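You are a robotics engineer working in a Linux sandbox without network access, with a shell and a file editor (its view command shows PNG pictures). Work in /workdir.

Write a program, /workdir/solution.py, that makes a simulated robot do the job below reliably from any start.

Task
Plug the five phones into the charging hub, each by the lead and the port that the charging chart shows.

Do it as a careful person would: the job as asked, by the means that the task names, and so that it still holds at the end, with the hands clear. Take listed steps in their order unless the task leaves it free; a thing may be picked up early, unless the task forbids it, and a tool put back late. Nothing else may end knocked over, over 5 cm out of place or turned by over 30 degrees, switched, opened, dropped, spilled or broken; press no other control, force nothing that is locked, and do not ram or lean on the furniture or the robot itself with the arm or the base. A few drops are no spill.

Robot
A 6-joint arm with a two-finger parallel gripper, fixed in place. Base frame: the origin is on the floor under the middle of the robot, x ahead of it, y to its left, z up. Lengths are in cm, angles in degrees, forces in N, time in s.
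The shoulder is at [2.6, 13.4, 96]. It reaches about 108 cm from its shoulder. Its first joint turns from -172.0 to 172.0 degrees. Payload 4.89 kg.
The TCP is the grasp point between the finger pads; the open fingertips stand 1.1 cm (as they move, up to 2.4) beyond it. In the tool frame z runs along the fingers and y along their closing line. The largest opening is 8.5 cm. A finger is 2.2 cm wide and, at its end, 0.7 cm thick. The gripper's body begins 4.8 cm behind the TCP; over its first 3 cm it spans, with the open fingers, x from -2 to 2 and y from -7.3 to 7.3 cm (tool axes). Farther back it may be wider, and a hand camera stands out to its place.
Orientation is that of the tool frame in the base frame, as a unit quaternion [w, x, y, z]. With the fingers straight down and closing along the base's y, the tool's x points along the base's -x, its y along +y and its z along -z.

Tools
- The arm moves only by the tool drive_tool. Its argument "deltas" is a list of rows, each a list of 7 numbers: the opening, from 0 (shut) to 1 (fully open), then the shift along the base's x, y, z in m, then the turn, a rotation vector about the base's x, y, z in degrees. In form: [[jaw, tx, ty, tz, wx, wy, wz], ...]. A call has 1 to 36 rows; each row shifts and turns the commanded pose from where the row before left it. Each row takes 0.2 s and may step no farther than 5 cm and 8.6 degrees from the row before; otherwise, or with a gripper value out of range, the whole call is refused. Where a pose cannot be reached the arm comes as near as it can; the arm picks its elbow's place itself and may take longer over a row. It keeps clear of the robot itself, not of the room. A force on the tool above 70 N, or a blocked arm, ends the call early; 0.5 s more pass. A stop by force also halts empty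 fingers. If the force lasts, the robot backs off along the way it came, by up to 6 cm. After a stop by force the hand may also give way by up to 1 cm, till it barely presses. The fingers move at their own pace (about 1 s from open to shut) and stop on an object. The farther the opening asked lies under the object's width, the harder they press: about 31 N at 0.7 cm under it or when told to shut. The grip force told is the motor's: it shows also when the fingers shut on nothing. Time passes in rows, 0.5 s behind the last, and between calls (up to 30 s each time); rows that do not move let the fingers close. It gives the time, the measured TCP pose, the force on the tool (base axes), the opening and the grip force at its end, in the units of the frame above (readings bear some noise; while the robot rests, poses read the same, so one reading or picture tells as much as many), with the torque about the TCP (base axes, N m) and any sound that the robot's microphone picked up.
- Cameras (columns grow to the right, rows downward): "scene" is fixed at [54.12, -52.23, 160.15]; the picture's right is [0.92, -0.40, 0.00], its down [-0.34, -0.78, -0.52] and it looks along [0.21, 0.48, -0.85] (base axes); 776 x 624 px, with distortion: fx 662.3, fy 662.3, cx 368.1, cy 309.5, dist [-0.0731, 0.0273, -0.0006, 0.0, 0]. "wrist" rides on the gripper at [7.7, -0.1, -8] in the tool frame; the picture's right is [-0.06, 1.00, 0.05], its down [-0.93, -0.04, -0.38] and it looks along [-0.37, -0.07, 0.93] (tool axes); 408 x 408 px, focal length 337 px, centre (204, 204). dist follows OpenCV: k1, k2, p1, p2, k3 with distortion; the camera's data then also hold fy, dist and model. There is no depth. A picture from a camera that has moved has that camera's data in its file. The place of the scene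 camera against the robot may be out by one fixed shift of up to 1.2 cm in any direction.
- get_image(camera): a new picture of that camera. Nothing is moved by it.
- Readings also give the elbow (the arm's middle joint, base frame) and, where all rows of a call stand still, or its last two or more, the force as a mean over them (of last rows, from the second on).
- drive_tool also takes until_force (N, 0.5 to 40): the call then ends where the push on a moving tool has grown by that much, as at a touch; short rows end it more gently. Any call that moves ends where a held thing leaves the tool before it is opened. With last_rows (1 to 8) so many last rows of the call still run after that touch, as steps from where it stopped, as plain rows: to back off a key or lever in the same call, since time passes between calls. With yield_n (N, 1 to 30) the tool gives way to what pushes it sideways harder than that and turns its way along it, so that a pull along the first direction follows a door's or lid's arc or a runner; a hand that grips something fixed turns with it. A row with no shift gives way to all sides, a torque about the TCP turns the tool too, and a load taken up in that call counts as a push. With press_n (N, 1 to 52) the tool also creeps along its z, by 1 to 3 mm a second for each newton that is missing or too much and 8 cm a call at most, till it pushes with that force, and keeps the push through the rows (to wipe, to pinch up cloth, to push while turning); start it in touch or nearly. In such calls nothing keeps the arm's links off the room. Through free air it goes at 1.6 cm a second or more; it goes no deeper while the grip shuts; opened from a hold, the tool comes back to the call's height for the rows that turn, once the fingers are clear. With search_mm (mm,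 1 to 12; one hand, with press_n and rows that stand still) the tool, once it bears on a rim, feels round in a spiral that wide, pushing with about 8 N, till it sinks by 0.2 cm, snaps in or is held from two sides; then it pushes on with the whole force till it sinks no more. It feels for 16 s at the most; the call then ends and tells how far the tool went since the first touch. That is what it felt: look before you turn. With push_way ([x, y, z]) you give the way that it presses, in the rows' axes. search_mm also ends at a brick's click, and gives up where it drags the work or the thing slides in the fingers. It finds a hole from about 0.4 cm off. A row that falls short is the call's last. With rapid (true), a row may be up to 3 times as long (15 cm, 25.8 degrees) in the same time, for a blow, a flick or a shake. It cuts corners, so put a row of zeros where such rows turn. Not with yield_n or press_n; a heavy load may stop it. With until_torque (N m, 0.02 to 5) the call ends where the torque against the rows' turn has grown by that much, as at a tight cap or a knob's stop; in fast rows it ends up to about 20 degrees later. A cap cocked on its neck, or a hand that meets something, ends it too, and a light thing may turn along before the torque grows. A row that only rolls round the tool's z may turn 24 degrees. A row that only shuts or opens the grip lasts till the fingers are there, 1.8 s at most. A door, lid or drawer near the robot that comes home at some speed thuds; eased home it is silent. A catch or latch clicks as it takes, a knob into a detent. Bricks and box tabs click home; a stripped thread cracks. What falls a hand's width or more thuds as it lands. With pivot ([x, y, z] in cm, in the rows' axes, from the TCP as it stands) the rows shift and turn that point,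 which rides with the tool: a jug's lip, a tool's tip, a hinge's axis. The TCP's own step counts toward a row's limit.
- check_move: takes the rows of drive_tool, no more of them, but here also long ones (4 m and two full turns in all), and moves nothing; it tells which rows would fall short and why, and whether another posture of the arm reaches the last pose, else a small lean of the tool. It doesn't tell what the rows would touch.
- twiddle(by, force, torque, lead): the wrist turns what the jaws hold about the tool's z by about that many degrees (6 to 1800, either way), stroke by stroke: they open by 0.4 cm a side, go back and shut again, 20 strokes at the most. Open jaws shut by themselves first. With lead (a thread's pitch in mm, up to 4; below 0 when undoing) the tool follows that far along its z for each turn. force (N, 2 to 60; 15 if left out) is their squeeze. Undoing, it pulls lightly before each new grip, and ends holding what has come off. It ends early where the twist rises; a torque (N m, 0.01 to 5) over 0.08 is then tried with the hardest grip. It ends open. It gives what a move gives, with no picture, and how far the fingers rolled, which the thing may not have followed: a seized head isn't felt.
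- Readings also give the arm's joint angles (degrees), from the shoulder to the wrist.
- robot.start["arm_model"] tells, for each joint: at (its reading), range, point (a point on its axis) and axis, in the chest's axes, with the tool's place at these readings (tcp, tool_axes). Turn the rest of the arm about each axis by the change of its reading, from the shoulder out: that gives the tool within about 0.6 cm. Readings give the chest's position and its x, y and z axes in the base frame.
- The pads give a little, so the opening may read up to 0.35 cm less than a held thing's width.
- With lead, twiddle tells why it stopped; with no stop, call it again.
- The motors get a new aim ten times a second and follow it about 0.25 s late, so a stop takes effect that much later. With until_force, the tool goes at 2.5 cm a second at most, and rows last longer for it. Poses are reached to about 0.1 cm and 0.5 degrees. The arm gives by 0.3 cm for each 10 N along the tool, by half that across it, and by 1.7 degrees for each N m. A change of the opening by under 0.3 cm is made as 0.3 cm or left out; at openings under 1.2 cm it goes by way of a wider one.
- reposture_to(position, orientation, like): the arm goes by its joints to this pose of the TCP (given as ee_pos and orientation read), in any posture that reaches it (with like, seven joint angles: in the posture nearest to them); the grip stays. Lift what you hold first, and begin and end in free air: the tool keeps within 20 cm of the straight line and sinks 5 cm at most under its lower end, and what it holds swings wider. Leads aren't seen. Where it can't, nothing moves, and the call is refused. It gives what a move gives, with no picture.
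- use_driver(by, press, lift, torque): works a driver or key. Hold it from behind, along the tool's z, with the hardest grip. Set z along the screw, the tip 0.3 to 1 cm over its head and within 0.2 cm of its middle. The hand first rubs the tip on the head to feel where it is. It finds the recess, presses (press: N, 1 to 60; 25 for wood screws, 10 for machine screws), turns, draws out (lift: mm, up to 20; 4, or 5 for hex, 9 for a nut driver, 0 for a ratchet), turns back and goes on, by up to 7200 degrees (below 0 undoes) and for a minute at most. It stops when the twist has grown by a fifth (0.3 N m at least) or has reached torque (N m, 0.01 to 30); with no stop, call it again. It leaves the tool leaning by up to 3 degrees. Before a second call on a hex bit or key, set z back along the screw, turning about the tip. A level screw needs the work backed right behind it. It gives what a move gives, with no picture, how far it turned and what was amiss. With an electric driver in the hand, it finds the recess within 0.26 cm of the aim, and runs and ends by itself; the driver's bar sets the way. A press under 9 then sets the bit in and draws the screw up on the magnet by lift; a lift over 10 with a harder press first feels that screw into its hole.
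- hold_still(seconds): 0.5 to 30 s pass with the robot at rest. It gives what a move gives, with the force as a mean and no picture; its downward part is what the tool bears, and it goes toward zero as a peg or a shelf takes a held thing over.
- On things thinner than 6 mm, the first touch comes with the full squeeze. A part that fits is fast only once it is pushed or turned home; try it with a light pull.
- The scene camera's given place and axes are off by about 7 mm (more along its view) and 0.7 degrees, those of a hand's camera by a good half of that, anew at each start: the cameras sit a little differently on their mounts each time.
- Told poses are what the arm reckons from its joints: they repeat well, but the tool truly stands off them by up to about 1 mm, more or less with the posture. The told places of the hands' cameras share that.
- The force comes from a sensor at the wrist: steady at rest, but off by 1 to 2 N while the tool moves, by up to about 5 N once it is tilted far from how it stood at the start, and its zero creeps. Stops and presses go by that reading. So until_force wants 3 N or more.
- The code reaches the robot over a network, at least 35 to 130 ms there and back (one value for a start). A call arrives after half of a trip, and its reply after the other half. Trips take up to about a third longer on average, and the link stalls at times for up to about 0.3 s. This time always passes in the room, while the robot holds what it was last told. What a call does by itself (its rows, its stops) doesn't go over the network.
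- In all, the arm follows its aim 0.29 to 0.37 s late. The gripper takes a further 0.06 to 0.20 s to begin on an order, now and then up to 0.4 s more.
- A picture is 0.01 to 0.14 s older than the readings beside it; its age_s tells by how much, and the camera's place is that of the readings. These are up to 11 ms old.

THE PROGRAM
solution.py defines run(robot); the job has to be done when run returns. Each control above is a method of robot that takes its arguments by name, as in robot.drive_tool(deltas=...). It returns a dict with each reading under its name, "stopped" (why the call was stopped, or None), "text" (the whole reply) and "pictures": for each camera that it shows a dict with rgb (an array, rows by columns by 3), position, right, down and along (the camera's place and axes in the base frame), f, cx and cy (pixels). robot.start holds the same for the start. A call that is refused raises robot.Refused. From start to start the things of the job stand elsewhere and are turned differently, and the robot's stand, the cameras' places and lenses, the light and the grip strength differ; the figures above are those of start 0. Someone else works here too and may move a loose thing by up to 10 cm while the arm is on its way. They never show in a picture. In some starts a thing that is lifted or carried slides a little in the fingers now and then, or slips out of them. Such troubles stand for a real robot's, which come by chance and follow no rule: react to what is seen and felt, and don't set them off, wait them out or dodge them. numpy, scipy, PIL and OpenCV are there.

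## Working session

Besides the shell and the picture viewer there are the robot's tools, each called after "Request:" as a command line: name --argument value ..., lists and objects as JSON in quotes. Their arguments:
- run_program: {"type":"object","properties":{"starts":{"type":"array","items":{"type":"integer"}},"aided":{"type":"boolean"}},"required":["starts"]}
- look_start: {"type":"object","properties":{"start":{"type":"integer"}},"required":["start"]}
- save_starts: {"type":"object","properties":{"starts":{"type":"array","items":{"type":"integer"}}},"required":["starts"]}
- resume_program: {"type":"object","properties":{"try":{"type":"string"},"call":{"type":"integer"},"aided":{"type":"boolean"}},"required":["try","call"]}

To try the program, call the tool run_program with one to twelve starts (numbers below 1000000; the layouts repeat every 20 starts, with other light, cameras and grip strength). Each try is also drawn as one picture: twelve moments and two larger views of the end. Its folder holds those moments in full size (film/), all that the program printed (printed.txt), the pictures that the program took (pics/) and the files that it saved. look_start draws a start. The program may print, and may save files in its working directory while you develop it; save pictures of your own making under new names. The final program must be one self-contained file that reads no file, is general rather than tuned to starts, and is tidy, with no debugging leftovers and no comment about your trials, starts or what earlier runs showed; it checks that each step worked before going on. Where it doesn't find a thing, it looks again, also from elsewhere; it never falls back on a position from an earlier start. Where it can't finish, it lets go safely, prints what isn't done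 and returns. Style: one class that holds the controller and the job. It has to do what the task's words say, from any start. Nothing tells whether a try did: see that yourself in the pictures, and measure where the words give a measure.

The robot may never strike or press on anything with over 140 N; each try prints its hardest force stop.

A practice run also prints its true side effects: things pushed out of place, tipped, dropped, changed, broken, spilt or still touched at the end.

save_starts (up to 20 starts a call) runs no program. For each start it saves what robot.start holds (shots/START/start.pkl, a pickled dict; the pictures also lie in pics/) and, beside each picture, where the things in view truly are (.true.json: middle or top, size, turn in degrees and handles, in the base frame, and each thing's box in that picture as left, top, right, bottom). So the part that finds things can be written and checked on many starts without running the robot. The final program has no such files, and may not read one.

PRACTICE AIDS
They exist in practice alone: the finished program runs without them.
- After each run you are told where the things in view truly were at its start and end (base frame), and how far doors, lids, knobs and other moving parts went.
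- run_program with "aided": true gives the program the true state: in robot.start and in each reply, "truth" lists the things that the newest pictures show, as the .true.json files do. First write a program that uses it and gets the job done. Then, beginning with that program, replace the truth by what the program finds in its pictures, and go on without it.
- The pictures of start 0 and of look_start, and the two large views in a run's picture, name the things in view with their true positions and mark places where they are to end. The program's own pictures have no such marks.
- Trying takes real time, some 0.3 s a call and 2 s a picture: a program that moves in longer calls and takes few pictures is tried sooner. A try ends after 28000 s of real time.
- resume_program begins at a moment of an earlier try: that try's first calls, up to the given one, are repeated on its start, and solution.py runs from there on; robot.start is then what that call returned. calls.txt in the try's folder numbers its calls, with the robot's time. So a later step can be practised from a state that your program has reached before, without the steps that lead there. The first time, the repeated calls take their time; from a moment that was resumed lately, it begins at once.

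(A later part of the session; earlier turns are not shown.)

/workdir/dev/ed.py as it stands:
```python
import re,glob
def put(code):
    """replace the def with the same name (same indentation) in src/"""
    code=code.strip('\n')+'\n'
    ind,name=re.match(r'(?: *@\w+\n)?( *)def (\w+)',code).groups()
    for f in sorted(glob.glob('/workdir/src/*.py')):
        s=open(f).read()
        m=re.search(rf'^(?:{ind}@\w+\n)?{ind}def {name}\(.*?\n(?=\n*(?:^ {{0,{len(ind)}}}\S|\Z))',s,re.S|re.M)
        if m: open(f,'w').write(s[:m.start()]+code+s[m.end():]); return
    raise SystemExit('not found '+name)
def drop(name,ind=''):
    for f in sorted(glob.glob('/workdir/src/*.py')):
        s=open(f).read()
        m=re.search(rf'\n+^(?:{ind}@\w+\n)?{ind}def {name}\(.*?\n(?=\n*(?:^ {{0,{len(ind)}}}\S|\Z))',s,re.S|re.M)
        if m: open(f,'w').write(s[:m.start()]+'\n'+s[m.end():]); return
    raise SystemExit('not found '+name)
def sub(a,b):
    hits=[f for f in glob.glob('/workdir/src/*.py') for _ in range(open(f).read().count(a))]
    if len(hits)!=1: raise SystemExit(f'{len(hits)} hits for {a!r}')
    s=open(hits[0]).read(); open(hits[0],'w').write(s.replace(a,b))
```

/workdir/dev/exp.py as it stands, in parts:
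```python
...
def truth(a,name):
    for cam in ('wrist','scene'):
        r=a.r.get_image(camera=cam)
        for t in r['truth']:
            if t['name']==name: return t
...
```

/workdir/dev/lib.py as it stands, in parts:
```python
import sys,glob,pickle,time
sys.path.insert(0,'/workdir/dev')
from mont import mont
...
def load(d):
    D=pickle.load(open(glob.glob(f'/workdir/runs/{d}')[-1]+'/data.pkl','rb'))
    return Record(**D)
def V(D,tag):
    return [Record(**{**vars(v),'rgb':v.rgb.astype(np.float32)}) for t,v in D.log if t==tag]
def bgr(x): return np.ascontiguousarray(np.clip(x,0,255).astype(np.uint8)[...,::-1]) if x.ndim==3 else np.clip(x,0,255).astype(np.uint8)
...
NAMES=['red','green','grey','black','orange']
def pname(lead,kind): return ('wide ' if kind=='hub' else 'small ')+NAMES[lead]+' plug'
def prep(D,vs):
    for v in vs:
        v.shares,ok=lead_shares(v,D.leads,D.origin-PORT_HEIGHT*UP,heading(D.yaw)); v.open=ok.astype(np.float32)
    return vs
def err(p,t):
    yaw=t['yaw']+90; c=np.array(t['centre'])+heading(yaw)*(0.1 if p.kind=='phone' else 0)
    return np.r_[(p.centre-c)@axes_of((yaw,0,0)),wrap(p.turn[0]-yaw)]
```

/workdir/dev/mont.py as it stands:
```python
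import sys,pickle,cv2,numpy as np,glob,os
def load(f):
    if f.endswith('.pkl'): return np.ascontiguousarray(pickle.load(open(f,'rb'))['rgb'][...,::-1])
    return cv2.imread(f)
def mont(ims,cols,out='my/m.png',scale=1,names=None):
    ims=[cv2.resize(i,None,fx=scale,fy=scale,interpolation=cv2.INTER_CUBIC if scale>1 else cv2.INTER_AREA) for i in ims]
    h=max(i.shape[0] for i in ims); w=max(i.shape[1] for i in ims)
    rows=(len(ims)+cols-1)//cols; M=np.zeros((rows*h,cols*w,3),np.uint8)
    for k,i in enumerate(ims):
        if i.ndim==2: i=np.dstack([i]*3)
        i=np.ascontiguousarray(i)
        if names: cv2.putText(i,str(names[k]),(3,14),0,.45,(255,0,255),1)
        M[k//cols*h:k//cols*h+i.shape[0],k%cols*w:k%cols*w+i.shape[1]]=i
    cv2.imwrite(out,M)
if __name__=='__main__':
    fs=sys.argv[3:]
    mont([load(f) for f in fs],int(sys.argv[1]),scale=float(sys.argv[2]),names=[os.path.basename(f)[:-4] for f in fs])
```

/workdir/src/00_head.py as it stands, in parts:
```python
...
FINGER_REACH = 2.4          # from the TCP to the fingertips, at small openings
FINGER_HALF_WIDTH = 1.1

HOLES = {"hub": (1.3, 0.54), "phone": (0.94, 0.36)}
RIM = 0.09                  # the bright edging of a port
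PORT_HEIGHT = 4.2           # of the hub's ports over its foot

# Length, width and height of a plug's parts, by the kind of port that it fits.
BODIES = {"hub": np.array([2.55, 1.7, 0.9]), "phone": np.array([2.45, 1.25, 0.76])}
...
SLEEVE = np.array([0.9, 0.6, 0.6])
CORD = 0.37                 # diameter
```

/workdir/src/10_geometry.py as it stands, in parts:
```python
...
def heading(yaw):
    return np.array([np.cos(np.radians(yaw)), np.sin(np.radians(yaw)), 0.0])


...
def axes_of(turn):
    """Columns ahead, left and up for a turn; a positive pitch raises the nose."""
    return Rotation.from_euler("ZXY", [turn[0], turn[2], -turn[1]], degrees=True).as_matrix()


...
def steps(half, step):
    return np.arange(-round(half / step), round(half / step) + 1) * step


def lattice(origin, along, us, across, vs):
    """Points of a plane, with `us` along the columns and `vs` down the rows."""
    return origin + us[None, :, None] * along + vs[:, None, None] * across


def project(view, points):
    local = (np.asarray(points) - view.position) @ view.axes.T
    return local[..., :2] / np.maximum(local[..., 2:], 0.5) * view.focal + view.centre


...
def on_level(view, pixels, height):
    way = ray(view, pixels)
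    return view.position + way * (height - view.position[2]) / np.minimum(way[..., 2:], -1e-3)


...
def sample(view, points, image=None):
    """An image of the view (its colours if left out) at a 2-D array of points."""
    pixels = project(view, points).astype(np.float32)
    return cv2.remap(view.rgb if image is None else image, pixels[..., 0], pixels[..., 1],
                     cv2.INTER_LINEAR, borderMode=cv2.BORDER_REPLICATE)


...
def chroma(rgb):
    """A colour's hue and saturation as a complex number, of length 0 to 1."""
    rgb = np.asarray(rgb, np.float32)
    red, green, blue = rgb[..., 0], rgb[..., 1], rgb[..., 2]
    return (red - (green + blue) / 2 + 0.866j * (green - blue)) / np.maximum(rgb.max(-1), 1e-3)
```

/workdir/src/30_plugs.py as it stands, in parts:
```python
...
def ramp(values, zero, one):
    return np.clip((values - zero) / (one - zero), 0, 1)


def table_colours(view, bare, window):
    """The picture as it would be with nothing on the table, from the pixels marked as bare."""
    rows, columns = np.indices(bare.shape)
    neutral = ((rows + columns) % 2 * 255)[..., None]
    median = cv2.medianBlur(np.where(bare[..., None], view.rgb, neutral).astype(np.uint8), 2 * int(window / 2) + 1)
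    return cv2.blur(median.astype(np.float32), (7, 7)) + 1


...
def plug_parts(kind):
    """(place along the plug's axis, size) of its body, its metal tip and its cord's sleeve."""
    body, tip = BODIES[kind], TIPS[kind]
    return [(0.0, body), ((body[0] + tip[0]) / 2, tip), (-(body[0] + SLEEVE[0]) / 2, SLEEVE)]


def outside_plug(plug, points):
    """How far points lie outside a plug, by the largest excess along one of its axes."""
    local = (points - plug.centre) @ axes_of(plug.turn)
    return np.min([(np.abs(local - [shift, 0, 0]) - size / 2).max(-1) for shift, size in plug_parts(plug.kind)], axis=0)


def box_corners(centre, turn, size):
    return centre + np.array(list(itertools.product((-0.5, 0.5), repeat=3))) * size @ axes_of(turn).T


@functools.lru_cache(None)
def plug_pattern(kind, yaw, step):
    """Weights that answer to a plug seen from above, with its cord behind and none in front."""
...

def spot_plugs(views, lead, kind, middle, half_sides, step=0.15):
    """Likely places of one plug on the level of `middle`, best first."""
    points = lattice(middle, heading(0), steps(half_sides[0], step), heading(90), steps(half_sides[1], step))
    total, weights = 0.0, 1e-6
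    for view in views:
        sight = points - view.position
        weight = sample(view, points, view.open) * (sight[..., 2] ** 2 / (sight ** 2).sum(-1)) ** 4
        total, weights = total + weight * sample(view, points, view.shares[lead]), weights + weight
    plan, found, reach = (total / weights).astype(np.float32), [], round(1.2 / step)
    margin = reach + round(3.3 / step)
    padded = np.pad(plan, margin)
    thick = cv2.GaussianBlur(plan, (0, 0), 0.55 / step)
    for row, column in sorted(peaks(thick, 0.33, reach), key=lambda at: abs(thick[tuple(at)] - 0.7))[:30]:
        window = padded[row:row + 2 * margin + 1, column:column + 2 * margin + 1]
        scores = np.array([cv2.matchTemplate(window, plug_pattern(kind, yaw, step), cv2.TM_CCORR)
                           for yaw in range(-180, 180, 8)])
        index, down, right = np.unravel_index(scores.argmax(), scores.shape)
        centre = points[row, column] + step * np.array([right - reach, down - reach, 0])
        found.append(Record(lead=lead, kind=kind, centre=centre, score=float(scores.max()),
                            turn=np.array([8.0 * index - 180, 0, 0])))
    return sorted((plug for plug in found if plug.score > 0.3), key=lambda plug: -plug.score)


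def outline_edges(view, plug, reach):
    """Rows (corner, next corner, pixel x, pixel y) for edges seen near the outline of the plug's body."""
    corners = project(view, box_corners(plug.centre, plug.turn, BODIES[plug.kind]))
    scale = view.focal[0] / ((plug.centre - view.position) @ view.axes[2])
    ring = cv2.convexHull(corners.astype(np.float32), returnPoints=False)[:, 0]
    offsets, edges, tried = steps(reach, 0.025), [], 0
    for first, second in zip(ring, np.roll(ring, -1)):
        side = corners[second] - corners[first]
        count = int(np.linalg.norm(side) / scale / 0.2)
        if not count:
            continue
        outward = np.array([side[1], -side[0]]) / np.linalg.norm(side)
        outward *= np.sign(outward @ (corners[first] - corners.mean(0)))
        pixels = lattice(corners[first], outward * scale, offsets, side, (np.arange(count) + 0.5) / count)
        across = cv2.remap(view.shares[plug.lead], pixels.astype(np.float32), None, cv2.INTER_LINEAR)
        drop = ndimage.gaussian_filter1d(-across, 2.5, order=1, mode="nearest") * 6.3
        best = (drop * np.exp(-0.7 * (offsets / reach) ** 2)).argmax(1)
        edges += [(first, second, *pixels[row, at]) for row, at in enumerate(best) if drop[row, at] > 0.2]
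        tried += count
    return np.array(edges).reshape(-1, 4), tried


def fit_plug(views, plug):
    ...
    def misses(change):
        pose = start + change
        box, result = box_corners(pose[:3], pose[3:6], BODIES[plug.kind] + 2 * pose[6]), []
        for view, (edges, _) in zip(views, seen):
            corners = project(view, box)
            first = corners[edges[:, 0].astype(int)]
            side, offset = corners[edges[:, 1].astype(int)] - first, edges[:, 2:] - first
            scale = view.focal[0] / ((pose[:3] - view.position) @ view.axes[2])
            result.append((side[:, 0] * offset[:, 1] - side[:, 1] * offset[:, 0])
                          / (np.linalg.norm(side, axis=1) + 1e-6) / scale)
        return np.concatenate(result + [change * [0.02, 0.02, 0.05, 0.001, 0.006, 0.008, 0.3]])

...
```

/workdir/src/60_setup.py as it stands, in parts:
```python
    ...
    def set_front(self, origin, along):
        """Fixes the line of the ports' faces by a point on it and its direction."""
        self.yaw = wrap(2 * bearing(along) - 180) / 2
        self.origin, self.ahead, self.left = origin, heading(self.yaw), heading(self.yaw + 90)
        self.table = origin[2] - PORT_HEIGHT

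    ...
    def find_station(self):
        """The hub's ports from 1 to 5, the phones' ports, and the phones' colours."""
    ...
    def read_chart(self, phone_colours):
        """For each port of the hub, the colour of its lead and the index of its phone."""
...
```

```bash
cd /workdir && cat >> dev/lib.py <<'EOF'
PAL=np.array([[0,0,255],[0,200,0],[255,200,100],[255,0,255],[0,160,255]],float)
def paint(v): return np.clip(np.tensordot(v.shares,PAL,(0,0))+(v.open<.5)[...,None]*60,0,255).astype(np.uint8)
def crop(v,im,c,half=3.5,size=200,plugs=()):
    px=project(v,c); s=size/(2*half*v.focal[0]/((c-v.position)@v.axes[2]))
    M=np.array([[s,0,size/2-s*px[0]],[0,s,size/2-s*px[1]]]); o=cv2.warpAffine(im,M,(size,size),flags=cv2.INTER_CUBIC)
    for p in plugs:
        for sh,sz in plug_parts(p.kind)[:2]:
            q=project(v,box_corners(p.centre+sh*axes_of(p.turn)[:,0],p.turn,sz))*s+M[:,2]
            cv2.polylines(o,[(cv2.convexHull(q.astype(np.float32))*16).astype(np.int32)],True,(255,255,255) if sh==0 else (0,255,255),1,cv2.LINE_AA,4)
    return o
EOF
cat > dev/t2.py <<'EOF'
from lib import *
ims=[]
for st,n in ((7,'small grey plug'),(5,'small orange plug'),(15,'wide grey plug'),(4,'small grey plug'),(14,'wide grey plug'),(5,'small black plug')):
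    D=load(f'008_start{st}'); c=np.array(D.truth[n]['centre']); print((c-D.origin)@axes_of((D.yaw,0,0)))
    vs=prep(D,V(D,n)); ims+=[crop(v,bgr(v.rgb),c) for v in vs]+[crop(v,paint(v),c) for v in vs]
mont(ims,8,scale=1.0)
EOF
python3 dev/t2.py
```

```text
[ -0.81 -30.83  -3.74]
[-0.52 17.   -3.79]
[ -5.46 -33.03  -3.69]
[ -9.44 -30.9   -3.75]
[-21.57 -12.54  -3.77]
[ -7.49 -19.4   -3.79]
```

View /workdir/my/m.png

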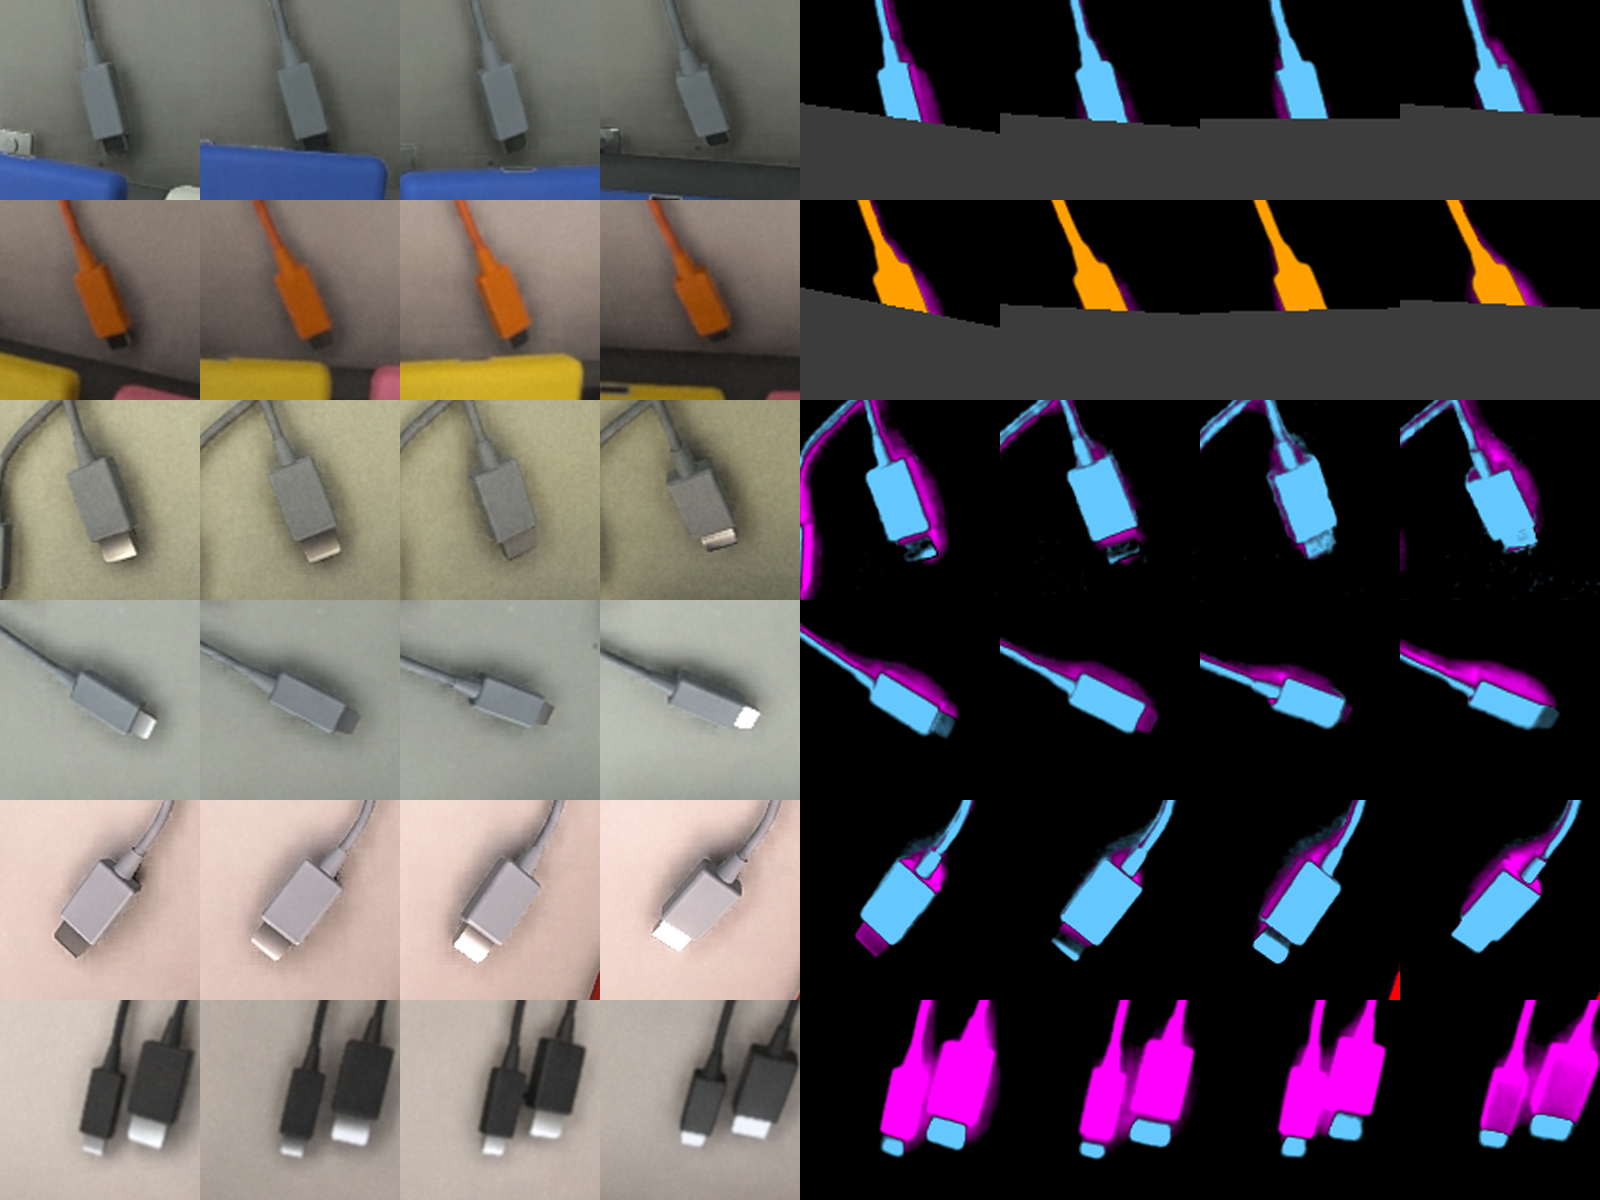

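```bash
cd /workdir && cat > dev/t2.py <<'EOF'
from lib import *
ims=[]
for st in (16,4,1,9):
    D=load(f'008_start{st}'); vs=prep(D,V(D,'survey')); ims+=[bgr(v.rgb) for v in vs[::2]]+[paint(v) for v in vs[::2]]
    print((np.array(sorted(D.ports,key=lambda p:p[1]))-D.origin)@axes_of((D.yaw,0,0))[:,0],D.origin)
mont(ims,6,scale=.65)
EOF
python3 dev/t2.py
```

```text
[-0.29 -0.27 -0.23 -0.1  -0.03] [ 72.1  -12.19  77.37]
[0.23 0.23 0.19 0.08 0.06] [89.59 11.84 77.35]
[0.09 0.12 0.21 0.27 0.29] [ 74.22 -12.07  77.22]
[0.22 0.26 0.29 0.3  0.32] [74.89 -6.19 77.17]
```

View /workdir/my/m.png

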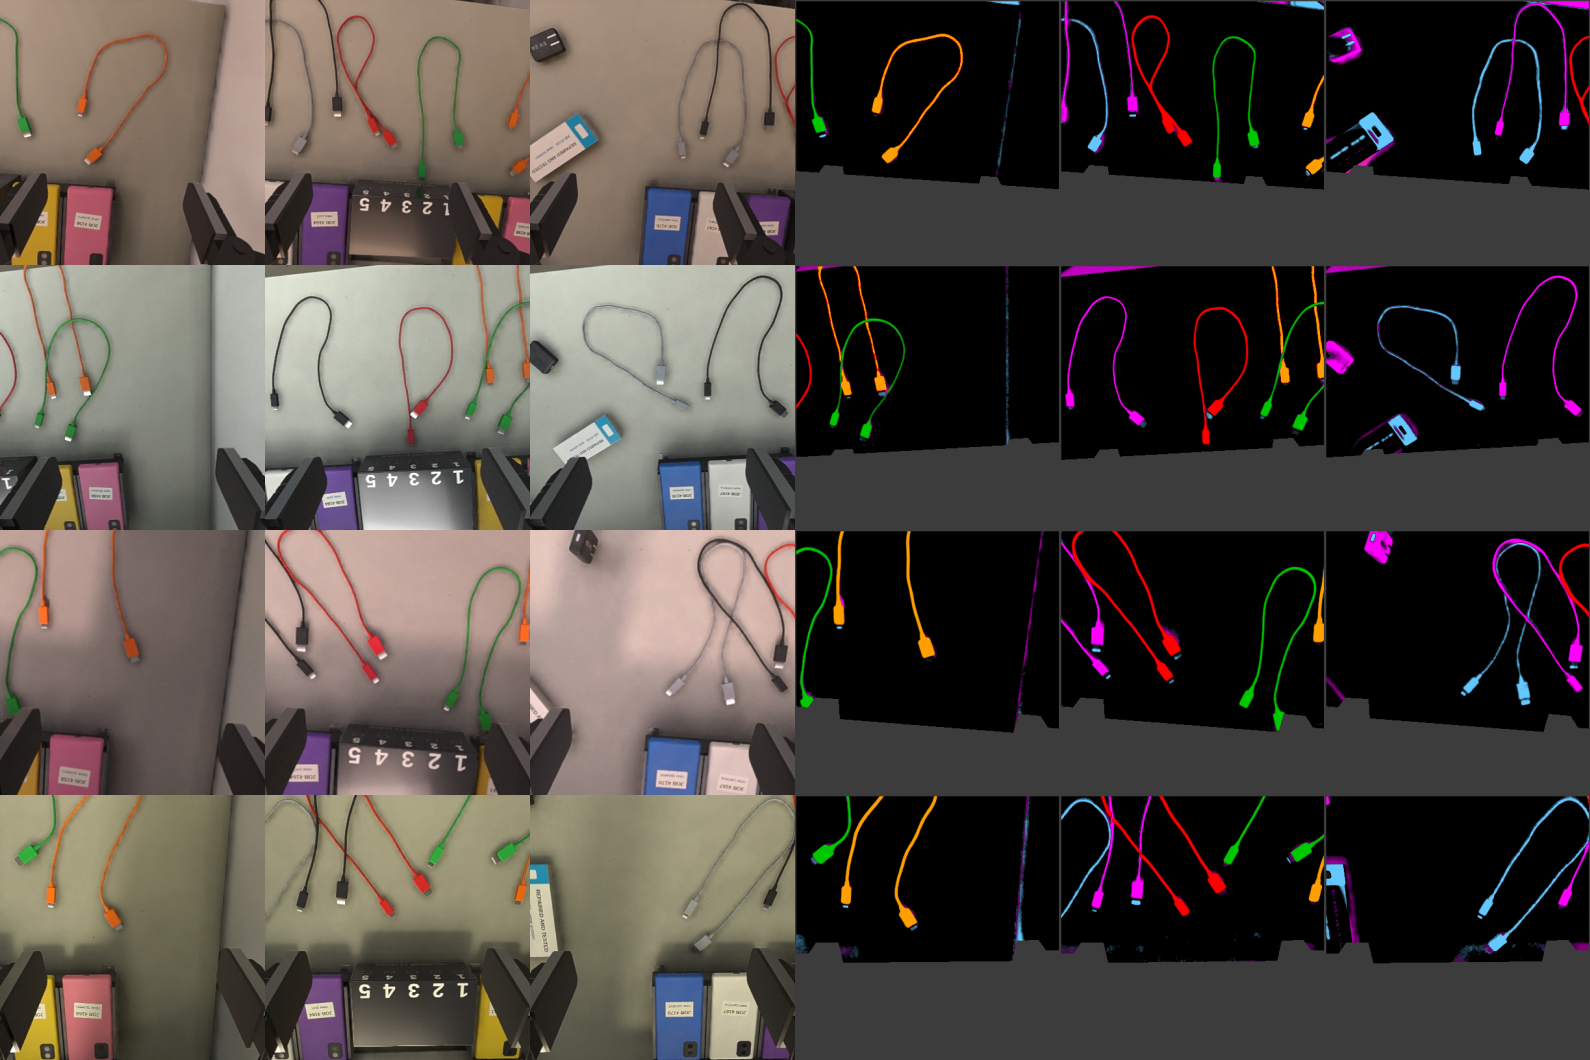

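```bash
cd /workdir && cat > /tmp/e.py <<'EOF'
import sys; sys.path.insert(0,'/workdir/dev')
from ed import *
put('''
def lead_shares(view, leads, scale):
    """For each lead, how much it covers of each pixel that has the table behind it."""
    smooth = cv2.GaussianBlur(view.rgb, (0, 0), 0.7) + 1
    ratio = smooth / table_colours(view, view.open, min(8 * scale, 200))
    plain = view.open & (np.abs(chroma(ratio)) < 0.05) & (ratio.max(-1) > 0.7)
    ratio = smooth / table_colours(view, plain, min(5 * scale, 200))
    tint, light, wanted = chroma(ratio), ratio.mean(-1), chroma(leads)
    off = np.abs(np.angle(tint[..., None] * wanted.conj(), deg=True))
    off += [360 * (tone_of(colour) != "vivid") for colour in leads]
    strong, shares = ramp(np.abs(tint), 0.14, 0.5), []
    for index, colour in enumerate(leads):
        if tone_of(colour) == "vivid":
            shares.append(strong * (off.argmin(-1) == index) * (off[..., index] < 40))
        elif tone_of(colour) == "dark":
            shares.append(ramp(light, 0.74, 0.38) * ramp(strong, 0.6, 0.25))
        else:
            cool = np.abs(tint) * np.cos(np.radians(off[..., index]))
            shares.append(ramp(cool, 0.02, 0.08) * ramp(strong, 0.6, 0.25) * ramp(light, 0.62, 0.8))
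    return (np.array(shares) * view.open).astype(np.float32)
''')
sub('''def table_colours(''','''def tone_of(colour):
    return "vivid" if abs(chroma(colour)) > 0.3 else "dark" if max(colour) < 0.42 else "pale"


def table_colours(''')
sub('''@functools.lru_cache(None)
''','''def plug_mask(view, plugs, margin):
    """The pixels that some plugs cover."""
    mask = np.zeros(view.clear.shape, np.uint8)
    for plug in plugs:
        for shift, size in plug_parts(plug.kind):
            corners = box_corners(plug.centre + shift * axes_of(plug.turn)[:, 0], plug.turn, size + 2 * margin)
            cv2.fillConvexPoly(mask, cv2.convexHull(np.rint(project(view, corners)).astype(np.int32)), 1)
    return mask > 0


def plug_points(plug):
    """Points all over a plug's upper side."""
    points = [[shift + x, y, size[2] / 2] for shift, size in plug_parts(plug.kind)
              for x in np.linspace(-0.5, 0.5, 7) * size[0] for y in np.linspace(-0.5, 0.5, 5) * size[1]]
    return plug.centre + np.array(points) @ axes_of(plug.turn).T


@functools.lru_cache(None)
''')
put('''
def spot_plugs(plan, lead, kind):
    """Likely places of one plug in a plan, best first."""
    shares, margin, found = plan.shares[lead], round(3.3 / plan.step), []
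    padded, yaws = np.pad(shares, margin), np.arange(-180, 180, 7.5)
    blobs, _ = ndimage.label(cv2.GaussianBlur(shares, (0, 0), 0.5 / plan.step) > 0.38)
    for rows, columns in ndimage.find_objects(blobs):
        window = padded[rows.start:rows.stop + 2 * margin, columns.start:columns.stop + 2 * margin]
        scores = np.array([cv2.matchTemplate(window, plug_pattern(kind, yaw, plan.step), cv2.TM_CCORR) for yaw in yaws])
        tops = (scores > 0.35) & (scores >= ndimage.maximum_filter(scores, 11, mode=("wrap", "nearest", "nearest")))
        for index, row, column in sorted(np.argwhere(tops), key=lambda at: -scores[tuple(at)])[:8]:
            plug = Record(lead=lead, kind=kind, centre=plan.points[rows, columns][row, column],
                          turn=np.array([yaws[index], 0, 0]))
            plug.score = scores[index, row, column] + 0.3 * cord_behind(plan, plug)
            found.append(plug)
    return sorted(found, key=lambda plug: -plug.score)
''')
sub('''def spot_plugs(''','''def plan_of(views, middle, half_x, half_y, step=0.15):
    """The leads' shares on the level of `middle`, mostly from the views that look straight down."""
    points = lattice(middle, heading(0), steps(half_x, step), heading(90), steps(half_y, step))
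    total, weights = 0.0, 1e-6
    for view in views:
        sight, pixels = points - view.position, project(view, points).astype(np.float32)
        steep = (sight[..., 2] ** 2 / (sight ** 2).sum(-1)) ** 4
        total += steep * np.array([cv2.remap(share, pixels, None, cv2.INTER_LINEAR) for share in view.shares])
        weights += steep * cv2.remap(view.open.astype(np.float32), pixels, None, cv2.INTER_LINEAR)
    return Record(points=points, step=step, shares=(total / weights).astype(np.float32))


def cord_behind(plan, plug):
    """How clearly (0 to 1) a thin cord of the plug's colour leaves its back, along any arc."""
    lengths = np.arange(1, 19) * 0.3
    yaws = np.radians(plug.turn[0] + steps(20, 4)[:, None, None] + steps(18, 2)[None, :, None] * lengths)
    backward = -np.stack([np.cos(yaws), np.sin(yaws)], -1)
    start = plug.centre - (BODIES[plug.kind][0] / 2 + SLEEVE[0]) * heading(plug.turn[0]) - plan.points[0, 0]
    arcs, aside = start[:2] + 0.3 * np.cumsum(backward, axis=2), 0.6 * backward[..., ::-1] * [1, -1]
    on, left, right = (ndimage.map_coordinates(plan.shares[plug.lead], np.moveaxis(line, -1, 0)[::-1] / plan.step, order=1)
                       for line in (arcs, arcs + aside, arcs - aside))
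    return ramp(on - np.maximum(left, right), 0.05, 0.35).mean(-1).max()


def best_pairing(choices):
    """One plug from each list, so that no two overlap and their scores add up highest."""
    def worth(plugs):
        plugs = [plug for plug in plugs if plug]
        overlap = sum((outside_plug(one, plug_points(other) * [1, 1, 0] + one.centre[2] * UP) < -0.1).mean()
                      for one, other in itertools.permutations(plugs, 2))
        return sum(plug.score - 0.55 for plug in plugs) - 3 * overlap
    return max(itertools.product(*[plugs[:6] + [None] for plugs in choices]), key=worth)


def spot_plugs(''')
sub('''def outline_edges(view, plug, reach):''','''def outline_edges(view, plug, box, reach):''')
sub('''    corners = project(view, box_corners(plug.centre, plug.turn, BODIES[plug.kind]))
''','''    corners = project(view, box)
''')
put('''
def fit_plug(views, plug, top_only):
    """The plug moved so that its outline lies on the edges seen; `support` tells how much of it does.

    Of a pale plug only the top stands out, for its shaded sides look like its shadow.
    """
    start, values = np.concatenate([plug.centre, plug.turn, [0.0]]), np.zeros(7)

    def box_at(pose):
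        corners = box_corners(pose[:3], pose[3:6], BODIES[plug.kind] + 2 * pose[6])
        return corners[1::2] if top_only else corners

    def misses(change):
        box, result = box_at(start + change), []
        for view, (edges, _) in zip(views, seen):
            corners = project(view, box)
            first = corners[edges[:, 0].astype(int)]
            side, offset = corners[edges[:, 1].astype(int)] - first, edges[:, 2:] - first
            scale = view.focal[0] / ((plug.centre - view.position) @ view.axes[2])
            result.append((side[:, 0] * offset[:, 1] - side[:, 1] * offset[:, 0])
                          / (np.linalg.norm(side, axis=1) + 1e-6) / scale)
        return np.concatenate(result + [change * [0.02, 0.02, 0.05, 0.001, 0.006, 0.008, 0.3]])

    def soft(squares):
        weights = np.where(np.arange(len(squares)) < len(squares) - 7, 1 / (1 + squares), 1.0)
        return np.array([np.where(weights < 1, np.log1p(squares), squares), weights, 0 * squares])

    for reach in (0.45, 0.3, 0.2):
        seen = [outline_edges(view, plug, box_at(start + values), reach) for view in views]
        fit = least_squares(misses, values, loss=soft, f_scale=0.2 * reach, max_nfev=15,
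                            x_scale=[0.1, 0.1, 0.1, 4, 4, 4, 0.05])
        values = fit.x
    support = (np.abs(fit.fun[:-7]) < 0.08).sum() / max(1, sum(tried for _, tried in seen))
    return Record(**{**vars(plug), "centre": (start + values)[:3], "turn": (start + values)[3:6], "support": support})
''')
sub('''        edges += [(first, second, *pixels[row, at]) for row, at in enumerate(best) if drop[row, at] > 0.2]
        tried += count
''','''        known = cv2.remap(view.open.astype(np.uint8), pixels.astype(np.float32), None, cv2.INTER_NEAREST).all(1)
        edges += [(first, second, *pixels[row, at]) for row, at in enumerate(best) if known[row] and drop[row, at] > 0.2]
        tried += known.sum()
''')
sub('''FINGER_HALF_WIDTH = 1.1
''','''FINGER_HALF_WIDTH = 1.1
FINGER_THICKNESS = 0.7
# Two edges of a finger and its links: half width, distance from the pad, height over the tip.
FINGER_EDGES = ([(1.1, 0.7, 0), (1.1, 1.4, 1), (1.35, 1.5, 3.3), (1.35, 3.2, 4.7), (1.35, 4.1, 7), (1.35, 5.3, 8.8)],
                [(1.1, 0, 0), (1.1, 0, 3.8), (1.95, 1.9, 4.1), (2, 1.5, 9)])
''')
sub('''PORT_HEIGHT = 4.2           # of the hub's ports over its foot
''','''PORT_HEIGHT = 4.2           # of the hub's ports over its foot
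SURROUNDS = {"hub": (2.6, 2.9), "phone": (4.3, 0.6)}      # casing beside and over a port
''')
sub('''CORD = 0.37                 # diameter
''','''CORD_WIDTH, CORD_LENGTH = 0.37, 45.0
''')
EOF
python3 /tmp/e.py; cat > src/40_clutter.py <<'EOF'


# ---------------------------------------------------------------- cords and room for the fingers

def cord_points(views, leads, plugs, middle):
    """Points on the middle lines of the cords that lie or hang round a spot of the table."""
    heights, step = np.arange(CORD_WIDTH / 2, 5.5, 0.15), 0.125
    grid = lattice(middle, heading(0), steps(6, step), heading(90), steps(6, step))
    points = grid + heights[:, None, None, None] * UP
    pixels = [project(view, points).astype(np.float32).reshape(-1, len(grid), 2) for view in views]
    low, found = (heights < 0.9)[:, None, None], []

    def lift(image, where):
        return cv2.remap(image.astype(np.float32), where, None, cv2.INTER_LINEAR).reshape(points.shape[:3])

    covered = [lift(plug_mask(view, plugs, 0.05), where) > 0.5 for view, where in zip(views, pixels)]
    for lead, colour in enumerate(leads):
        own = [plug for plug in plugs if plug.lead == lead]
        least, total, count = 1.0, 0.0, 0
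        for view, where, behind_plug in zip(views, pixels, covered):
            free = view.open & ~plug_mask(view, own, 0.1)
            share = ramp(view.shares[lead], 0.5, 0.9) if tone_of(colour) == "dark" else view.shares[lead]
            blur = 0.13 * view.focal[0] / np.linalg.norm(view.position - middle)
            seen = lift(cv2.GaussianBlur(share * free, (0, 0), blur), where)
            known = (lift(free, where) > 0.5) & ~(behind_plug & low)
            least, total, count = np.minimum(least, np.where(known, seen, 1)), total + seen * known, count + known
        strength = np.where((least > 0.25) & (count >= 2), total / (count + 0.3), 0)
        found.append(points[strength > np.maximum(0.3, 0.95 * ndimage.maximum_filter(strength, (13, 5, 5)))])
    return np.concatenate(found)


def hand_points(tips, turn, opening):
    """Points on the outer edges of the fingers and their links, for a place of the fingertips' middle."""
    edges = np.concatenate([np.linspace(low, high, 6) for edge in FINGER_EDGES for low, high in zip(edge, edge[1:])])
    edges = edges + [0, opening / 2, 0]
    return tips + np.concatenate([edges * [x, y, 1] for x in (-1, 1) for y in (-1, 1)]) @ axes_of(turn).T


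def gap_to(points, tips, yaw, opening):
    """How far, seen from above, the nearest point keeps off the fingertips and the space between them."""
    offsets = points - tips
    return np.maximum(np.abs(offsets @ heading(yaw)) - FINGER_HALF_WIDTH,
                      np.abs(offsets @ heading(yaw + 90)) - opening / 2 - FINGER_THICKNESS).min(initial=9.0)


def likely_course(one, other):
    """Roughly where a cord will run between its two plugs."""
    ends = [plug.centre - 2 * heading(plug.turn[0]) for plug in (one, other)]
    along = np.linspace(0, 1, 40)[:, None]
    for bulge in np.arange(3, 34, 1.5):
        pulls = [end - bulge * heading(plug.turn[0]) for end, plug in zip(ends, (one, other))]
        course = ((1 - along) ** 3 * ends[0] + 3 * along * (1 - along) ** 2 * pulls[0]
                  + 3 * along ** 2 * (1 - along) * pulls[1] + along ** 3 * ends[1])
        if np.linalg.norm(np.diff(course, axis=0), axis=1).sum() > CORD_LENGTH:
            break
    return course


def first_to_plug(ends):
    """The loose end to take first, so that cords already laid get least in the way of later ones."""
    loose = [end for end in ends if end.plug and not end.seated]
    mate = {id(end): next(other for other in ends if other.lead == end.lead and other is not end) for end in ends}
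    covering = {}

    def covers(one, other):
        """How much the cord between two plugs would hinder the taking of each loose end."""
        if (id(one), id(other)) not in covering:
            course = likely_course(one, other)
            gaps = [np.linalg.norm((course[:-8] if end.plug is other else course)[:, :2] - end.plug.centre[:2], axis=1).min()
                    for end in loose]
            covering[id(one), id(other)] = ramp(np.array(gaps), 5.5, 1.5)
        return covering[id(one), id(other)]

    @functools.lru_cache(None)
    def trouble(left):
        if not left:
            return 0.0, None
        waiting, hindrance, choices = {id(loose[index]) for index in left}, np.zeros(len(loose)), []
        for end in ends:
            other = mate[id(end)]
            if id(end) not in waiting and (end.seated or end.plug):
                hindrance += covers(end.home, other.plug) if id(other) in waiting else covers(end.home, other.home) / 2
        for index in left:
            end, other = loose[index], mate[id(loose[index])]
            dragging = np.linalg.norm(end.port - other.plug.centre) / CORD_LENGTH if id(other) in waiting else 0
            cost = hindrance[index] + 0.6 * dragging ** 2 + 0.3 * max(0, len(end.tried) - 2) * len(left)
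            choices.append((cost + trouble(left - {index})[0], index))
        return min(choices)

    return loose[trouble(frozenset(range(len(loose))))[1]] if loose else None
EOF
cat > src/70_job.py <<'EOF'

    # ------------------------------------------------------------ finding the plugs

    def learn_job(self):
        """Lists the ten ends of the leads, each with the port that it belongs in."""
        hub, ports, colours = self.find_station()
        self.leads, phones = self.read_chart(colours)
        for lead, phone in enumerate(phones):
            for kind, port in (("hub", hub[lead]), ("phone", ports[phone])):
                home = Record(lead=lead, kind=kind, centre=port - BODIES[kind][0] / 2 * self.ahead,
                              turn=np.array([self.yaw, 0, 0]))
                self.ends.append(Record(lead=lead, kind=kind, port=port, home=home, plug=None, seated=False, tried=[]))

    def side_of(self, points):
        return (points - self.origin) @ self.left

    def depth_of(self, points):
        """How far points lie in front of the faces of the hub and the phones."""
        ports = np.array(sorted((end.port for end in self.ends), key=self.side_of))
        return np.interp(self.side_of(points), self.side_of(ports), ports @ self.ahead) - points @ self.ahead

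    def on_table(self, point, height=0.0):
        return np.array([point[0], point[1], self.table + height])

    def room_round(self, points):
        """The least distance of some points from the hub, the phones and the plugs in them."""
        gaps = []
        for end in self.ends:
            beside, over = SURROUNDS[end.kind]
            offsets = points - end.port
            gaps.append(np.max([-offsets @ self.ahead, np.abs(offsets @ self.left) - beside, offsets @ UP - over], 0).min())
            if end.seated and gaps[-1] < 6:
                gaps.append(outside_plug(end.home, np.maximum(points, [-np.inf, -np.inf, end.port[2]])).min())
        return min(gaps)

    def look_for_leads(self, spot, distance, tilt=0):
        """A picture of the table, with each lead's share in its pixels."""
        view = self.look_at(spot, distance, tilt, lean=18)
        pixels = np.dstack(np.indices(view.clear.shape)[::-1])
        depth, depth_above = (self.depth_of(on_level(view, pixels, self.table + height)) for height in (0, 7))
        view.open = view.clear & (depth > -0.5) & (depth_above > 0.1) & (depth < 45)
        view.shares = lead_shares(view, self.leads, view.focal[0] / distance)
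        return view

    def without_seated(self, views):
        """The views with the plugs that are in their ports masked out."""
        for view in views:
            view.open = view.open & ~plug_mask(view, [end.home for end in self.ends if end.seated], 0.25)
            view.shares = view.shares * view.open
        return views

    def survey(self, shift=0.0):
        """Looks over the table in front of the row and notes where each loose plug lies."""
        sides = self.side_of(np.array([end.port for end in self.ends]))
        stops = np.linspace(sides.min() - 2 - shift, sides.max() + 5, 5)
        middle = self.on_table(self.origin - (15 + shift) * self.ahead)
        if self.side_of(self.aim) > stops.mean():
            stops = stops[::-1]
        views = self.without_seated([self.look_for_leads(middle + side * self.left, 38) for side in stops])
        plan = plan_of(views, middle + stops.mean() * self.left + 0.55 * UP, 24, np.ptp(stops) / 2 + 18)
        for lead in range(COUNT):
            ends = [end for end in self.ends if end.lead == lead and not end.seated]
            choices = [spot_plugs(plan, lead, end.kind) for end in ends]
            for plug in sum(choices, []):
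                astray = max(abs(self.side_of(plug.centre) - stops.mean()) - np.ptp(stops) / 2 - 6,
                             self.depth_of(plug.centre) - 27)
                plug.score -= 0.25 * ramp(astray, 0, 5)
            for end, plug in zip(ends, best_pairing(choices)):
                end.plug = plug

    def inspect(self, end):
        """Looks closely at a loose plug; gives it with what lies and hangs round it, or None."""
        spot = self.on_table(end.plug.centre)
        inward = -np.sign(self.side_of(spot))
        inner = any(inward * (self.side_of(spot) - self.side_of(other.port)) > -2 for other in self.ends)
        views = self.without_seated([self.look_for_leads(spot + inward * side * self.left, 22.5, tilt)
                                     for tilt, side in ((0, 0), (6, 7.5), (30, 3.5), (12, -6 if inner else -2))])
        plan, plugs = plan_of(views, spot + 0.55 * UP, 12, 12), {}
        for lead, colour in enumerate(self.leads):
            ends = [other for other in self.ends if other.lead == lead and other.plug and not other.seated
                    and np.linalg.norm(other.plug.centre - spot) < 9]
            choices = [[plug for plug in spot_plugs(plan, lead, other.kind)
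                        if np.linalg.norm(plug.centre - other.plug.centre) < 4] for other in ends]
            for other, plug in zip(ends, best_pairing(choices)):
                if plug:
                    other.plug = plugs[lead, other.kind] = fit_plug(views, plug, tone_of(colour) == "pale")
                elif other is not end:
                    plugs[lead, other.kind] = other.plug
        plug = plugs.get((end.lead, end.kind))
        if plug is None or plug.support < 0.35:
            return None
        cords = cord_points(views, self.leads, list(plugs.values()), spot)
        others = [plug_points(other) for other in plugs.values() if other is not plug]
        lying = cords[:, 2] < self.table + 0.55
        return Record(plug=plug, others=np.reshape(others, (-1, 3)), lying=cords[lying], hanging=cords[~lying], views=views)
EOF
cat >> dev/lib.py <<'EOF'
class Off(ChargingJob):
    def __init__(s,D):
        s.set_front(D.origin,heading(D.yaw+90)); s.leads=D.leads; s.ends=[]; s.aim=D.origin; s.q=[]
        s.find_station=lambda:(D.hub,D.ports,D.cols); s.read_chart=lambda c:(D.leads,D.phones); s.learn_job()
    def look_at(s,*a,**k): return s.q.pop(0)
def topview(sc,table,size=300,half=6.5):
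    v=sc.views[0]; c=sc.plug.centre; pts=lattice(c,heading(-90),np.linspace(-half,half,size),heading(180),np.linspace(-half,half,size))
    im=bgr(sample(v,pts)); px=lambda p:(int((c[1]-p[1]+half)/2/half*size),int((c[0]-p[0]+half)/2/half*size))
    for p in sc.others: cv2.circle(im,px(p),1,(255,255,255),-1)
    for p in plug_points(sc.plug): cv2.circle(im,px(p),1,(0,0,0) if sc.plug.lead!=3 else (200,200,200),-1)
    for p in sc.lying: cv2.circle(im,px(p),1,(255,255,0),-1)
    for p in sc.hanging: h=p[2]-table; cv2.circle(im,px(p),1,(0,255,255) if h<1 else (255,0,0) if h<2.5 else (255,0,255),-1)
    return im
EOF
cat > dev/t3.py <<'EOF'
from lib import *
F=[];ims=[]
for st in (1,4,5,7,9,14,15,16):
    D=load(f'008_start{st}'); j=Off(D); j.q=V(D,'survey'); t0=time.time(); j.survey(); t1=time.time(); e=first_to_plug(j.ends); print(st,'first',pname(e.lead,e.kind),t1-t0,time.time()-t1)
    for end in j.ends:
        n=pname(end.lead,end.kind); t=D.truth[n]
        if end.plug is None: print(st,n,'MISSING'); continue
        e=err(end.plug,t); s0=end.plug.score; j.q=V(D,n); t0=time.time(); sc=j.inspect(end)
        if sc is None: print(st,n,'NOT SEEN',e); continue
        p=sc.plug; f=err(p,t); F.append(np.r_[f,p.turn[1:],p.support,s0,p.score,end.lead])
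        if abs(f[:3]).max()>.2 or abs(e[:2]).max()>.4 or s0<.95 or p.support<.7: print(st,n,e,F[-1],t['tilt'],time.time()-t0)
        if (st,n[:-5]) in [(4,'wide red'),(4,'wide orange'),(4,'small orange'),(5,'small black'),(16,'small red'),(15,'wide grey'),(4,'small grey'),(7,'small orange'),(9,'wide grey'),(14,'small black'),(14,'small grey'),(5,'wide green'),(1,'wide black'),(15,'wide black'),(7,'small grey')]: ims.append(topview(sc,j.table))
F=np.array(F)
for l in range(5): print(NAMES[l],F[F[:,-1]==l].mean(0),F[F[:,-1]==l].std(0))
mont(ims,5,scale=1)
EOF
python3 dev/t3.py
```

```text
1 first small green plug 1.1963763236999512 0.03220057487487793
1 wide grey plug [0.1  0.06 0.07 3.  ] [-0.01 -0.04 -0.22  0.57  0.34  6.22  0.9   1.09  1.14  2.  ] 90 0.816784143447876
4 first wide black plug 1.0980827808380127 0.03168988227844238
5 first small red plug 1.0766310691833496 0.04182314872741699
5 small black plug [-0.03  0.1  -0.08 -0.7 ] [-0.03  0.13 -0.08  0.13 -3.07 -3.93  0.8   0.93  0.92  3.  ] 90 0.6745796203613281
7 first small green plug 1.142709732055664 0.03235602378845215
7 small green plug [-0.09  0.11  0.02 -0.17] [-0.04  0.05 -0.06 -0.44 -1.34  1.28  0.9   0.86  1.19  1.  ] 90 0.6857819557189941
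7 small grey plug [-0.12  0.07 -0.07  0.31] [-0.05  0.1  -0.21  0.16  3.14  4.51  0.92  1.2   1.22  2.  ] 90 0.7621984481811523
9 first small green plug 1.0337193012237549 0.03272271156311035
9 small grey plug [   0.12   -0.06   -0.17 -180.  ] [ 0.09 -0.06 -0.13 -0.29 -1.31 -2.12  0.92  0.83  1.2   2.  ] 90 0.6469604969024658
14 first small red plug 1.0447089672088623 0.03262686729431152
14 small green plug [-0.06 -0.09 -0.02 -0.06] [ 0.   -0.05 -0.04  0.37 -0.54 -7.51  0.87  0.92  1.15  1.  ] 90 0.767608642578125
15 first wide green plug 1.0657191276550293 0.031496524810791016
15 small orange plug [-0.05  0.01 -0.01 -0.07] [-0.02  0.03 -0.09 -0.09 -1.48  7.06  0.89  0.92  1.18  4.  ] 90 0.7084197998046875
16 first small red plug 1.1739075183868408 0.03274345397949219
16 wide grey plug [-0.02  0.03  0.12 -1.  ] [-0.02  0.03 -0.38  0.52 -0.66 13.14  0.89  1.17  1.21  2.  ] 90 0.6577532291412354
red [-0.01  0.02 -0.01  0.23 -1.22 -0.69  0.88  1.16  1.19  0.  ] [0.05 0.06 0.04 0.55 1.37 4.65 0.04 0.08 0.07 0.  ]
green [ 0.    0.02  0.01  0.2  -1.24 -1.67  0.9   1.12  1.19  1.  ] [0.06 0.07 0.04 0.53 1.07 3.4  0.02 0.1  0.02 0.  ]
grey [ 0.03  0.04 -0.11  0.11 -0.11  3.91  0.93  1.1   1.15  2.  ] [0.05 0.07 0.1  0.74 1.51 4.8  0.03 0.09 0.04 0.  ]
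black [-0.    0.03 -0.07 -0.05 -1.8  -1.06  0.86  1.12  1.11  3.  ] [0.05 0.08 0.03 0.52 1.59 2.2  0.04 0.07 0.07 0.  ]
orange [-0.01  0.03 -0.03  0.01 -2.64  1.06  0.87  1.16  1.19  4.  ] [0.05 0.07 0.04 0.6  1.86 4.31 0.03 0.07 0.03 0.  ]
```

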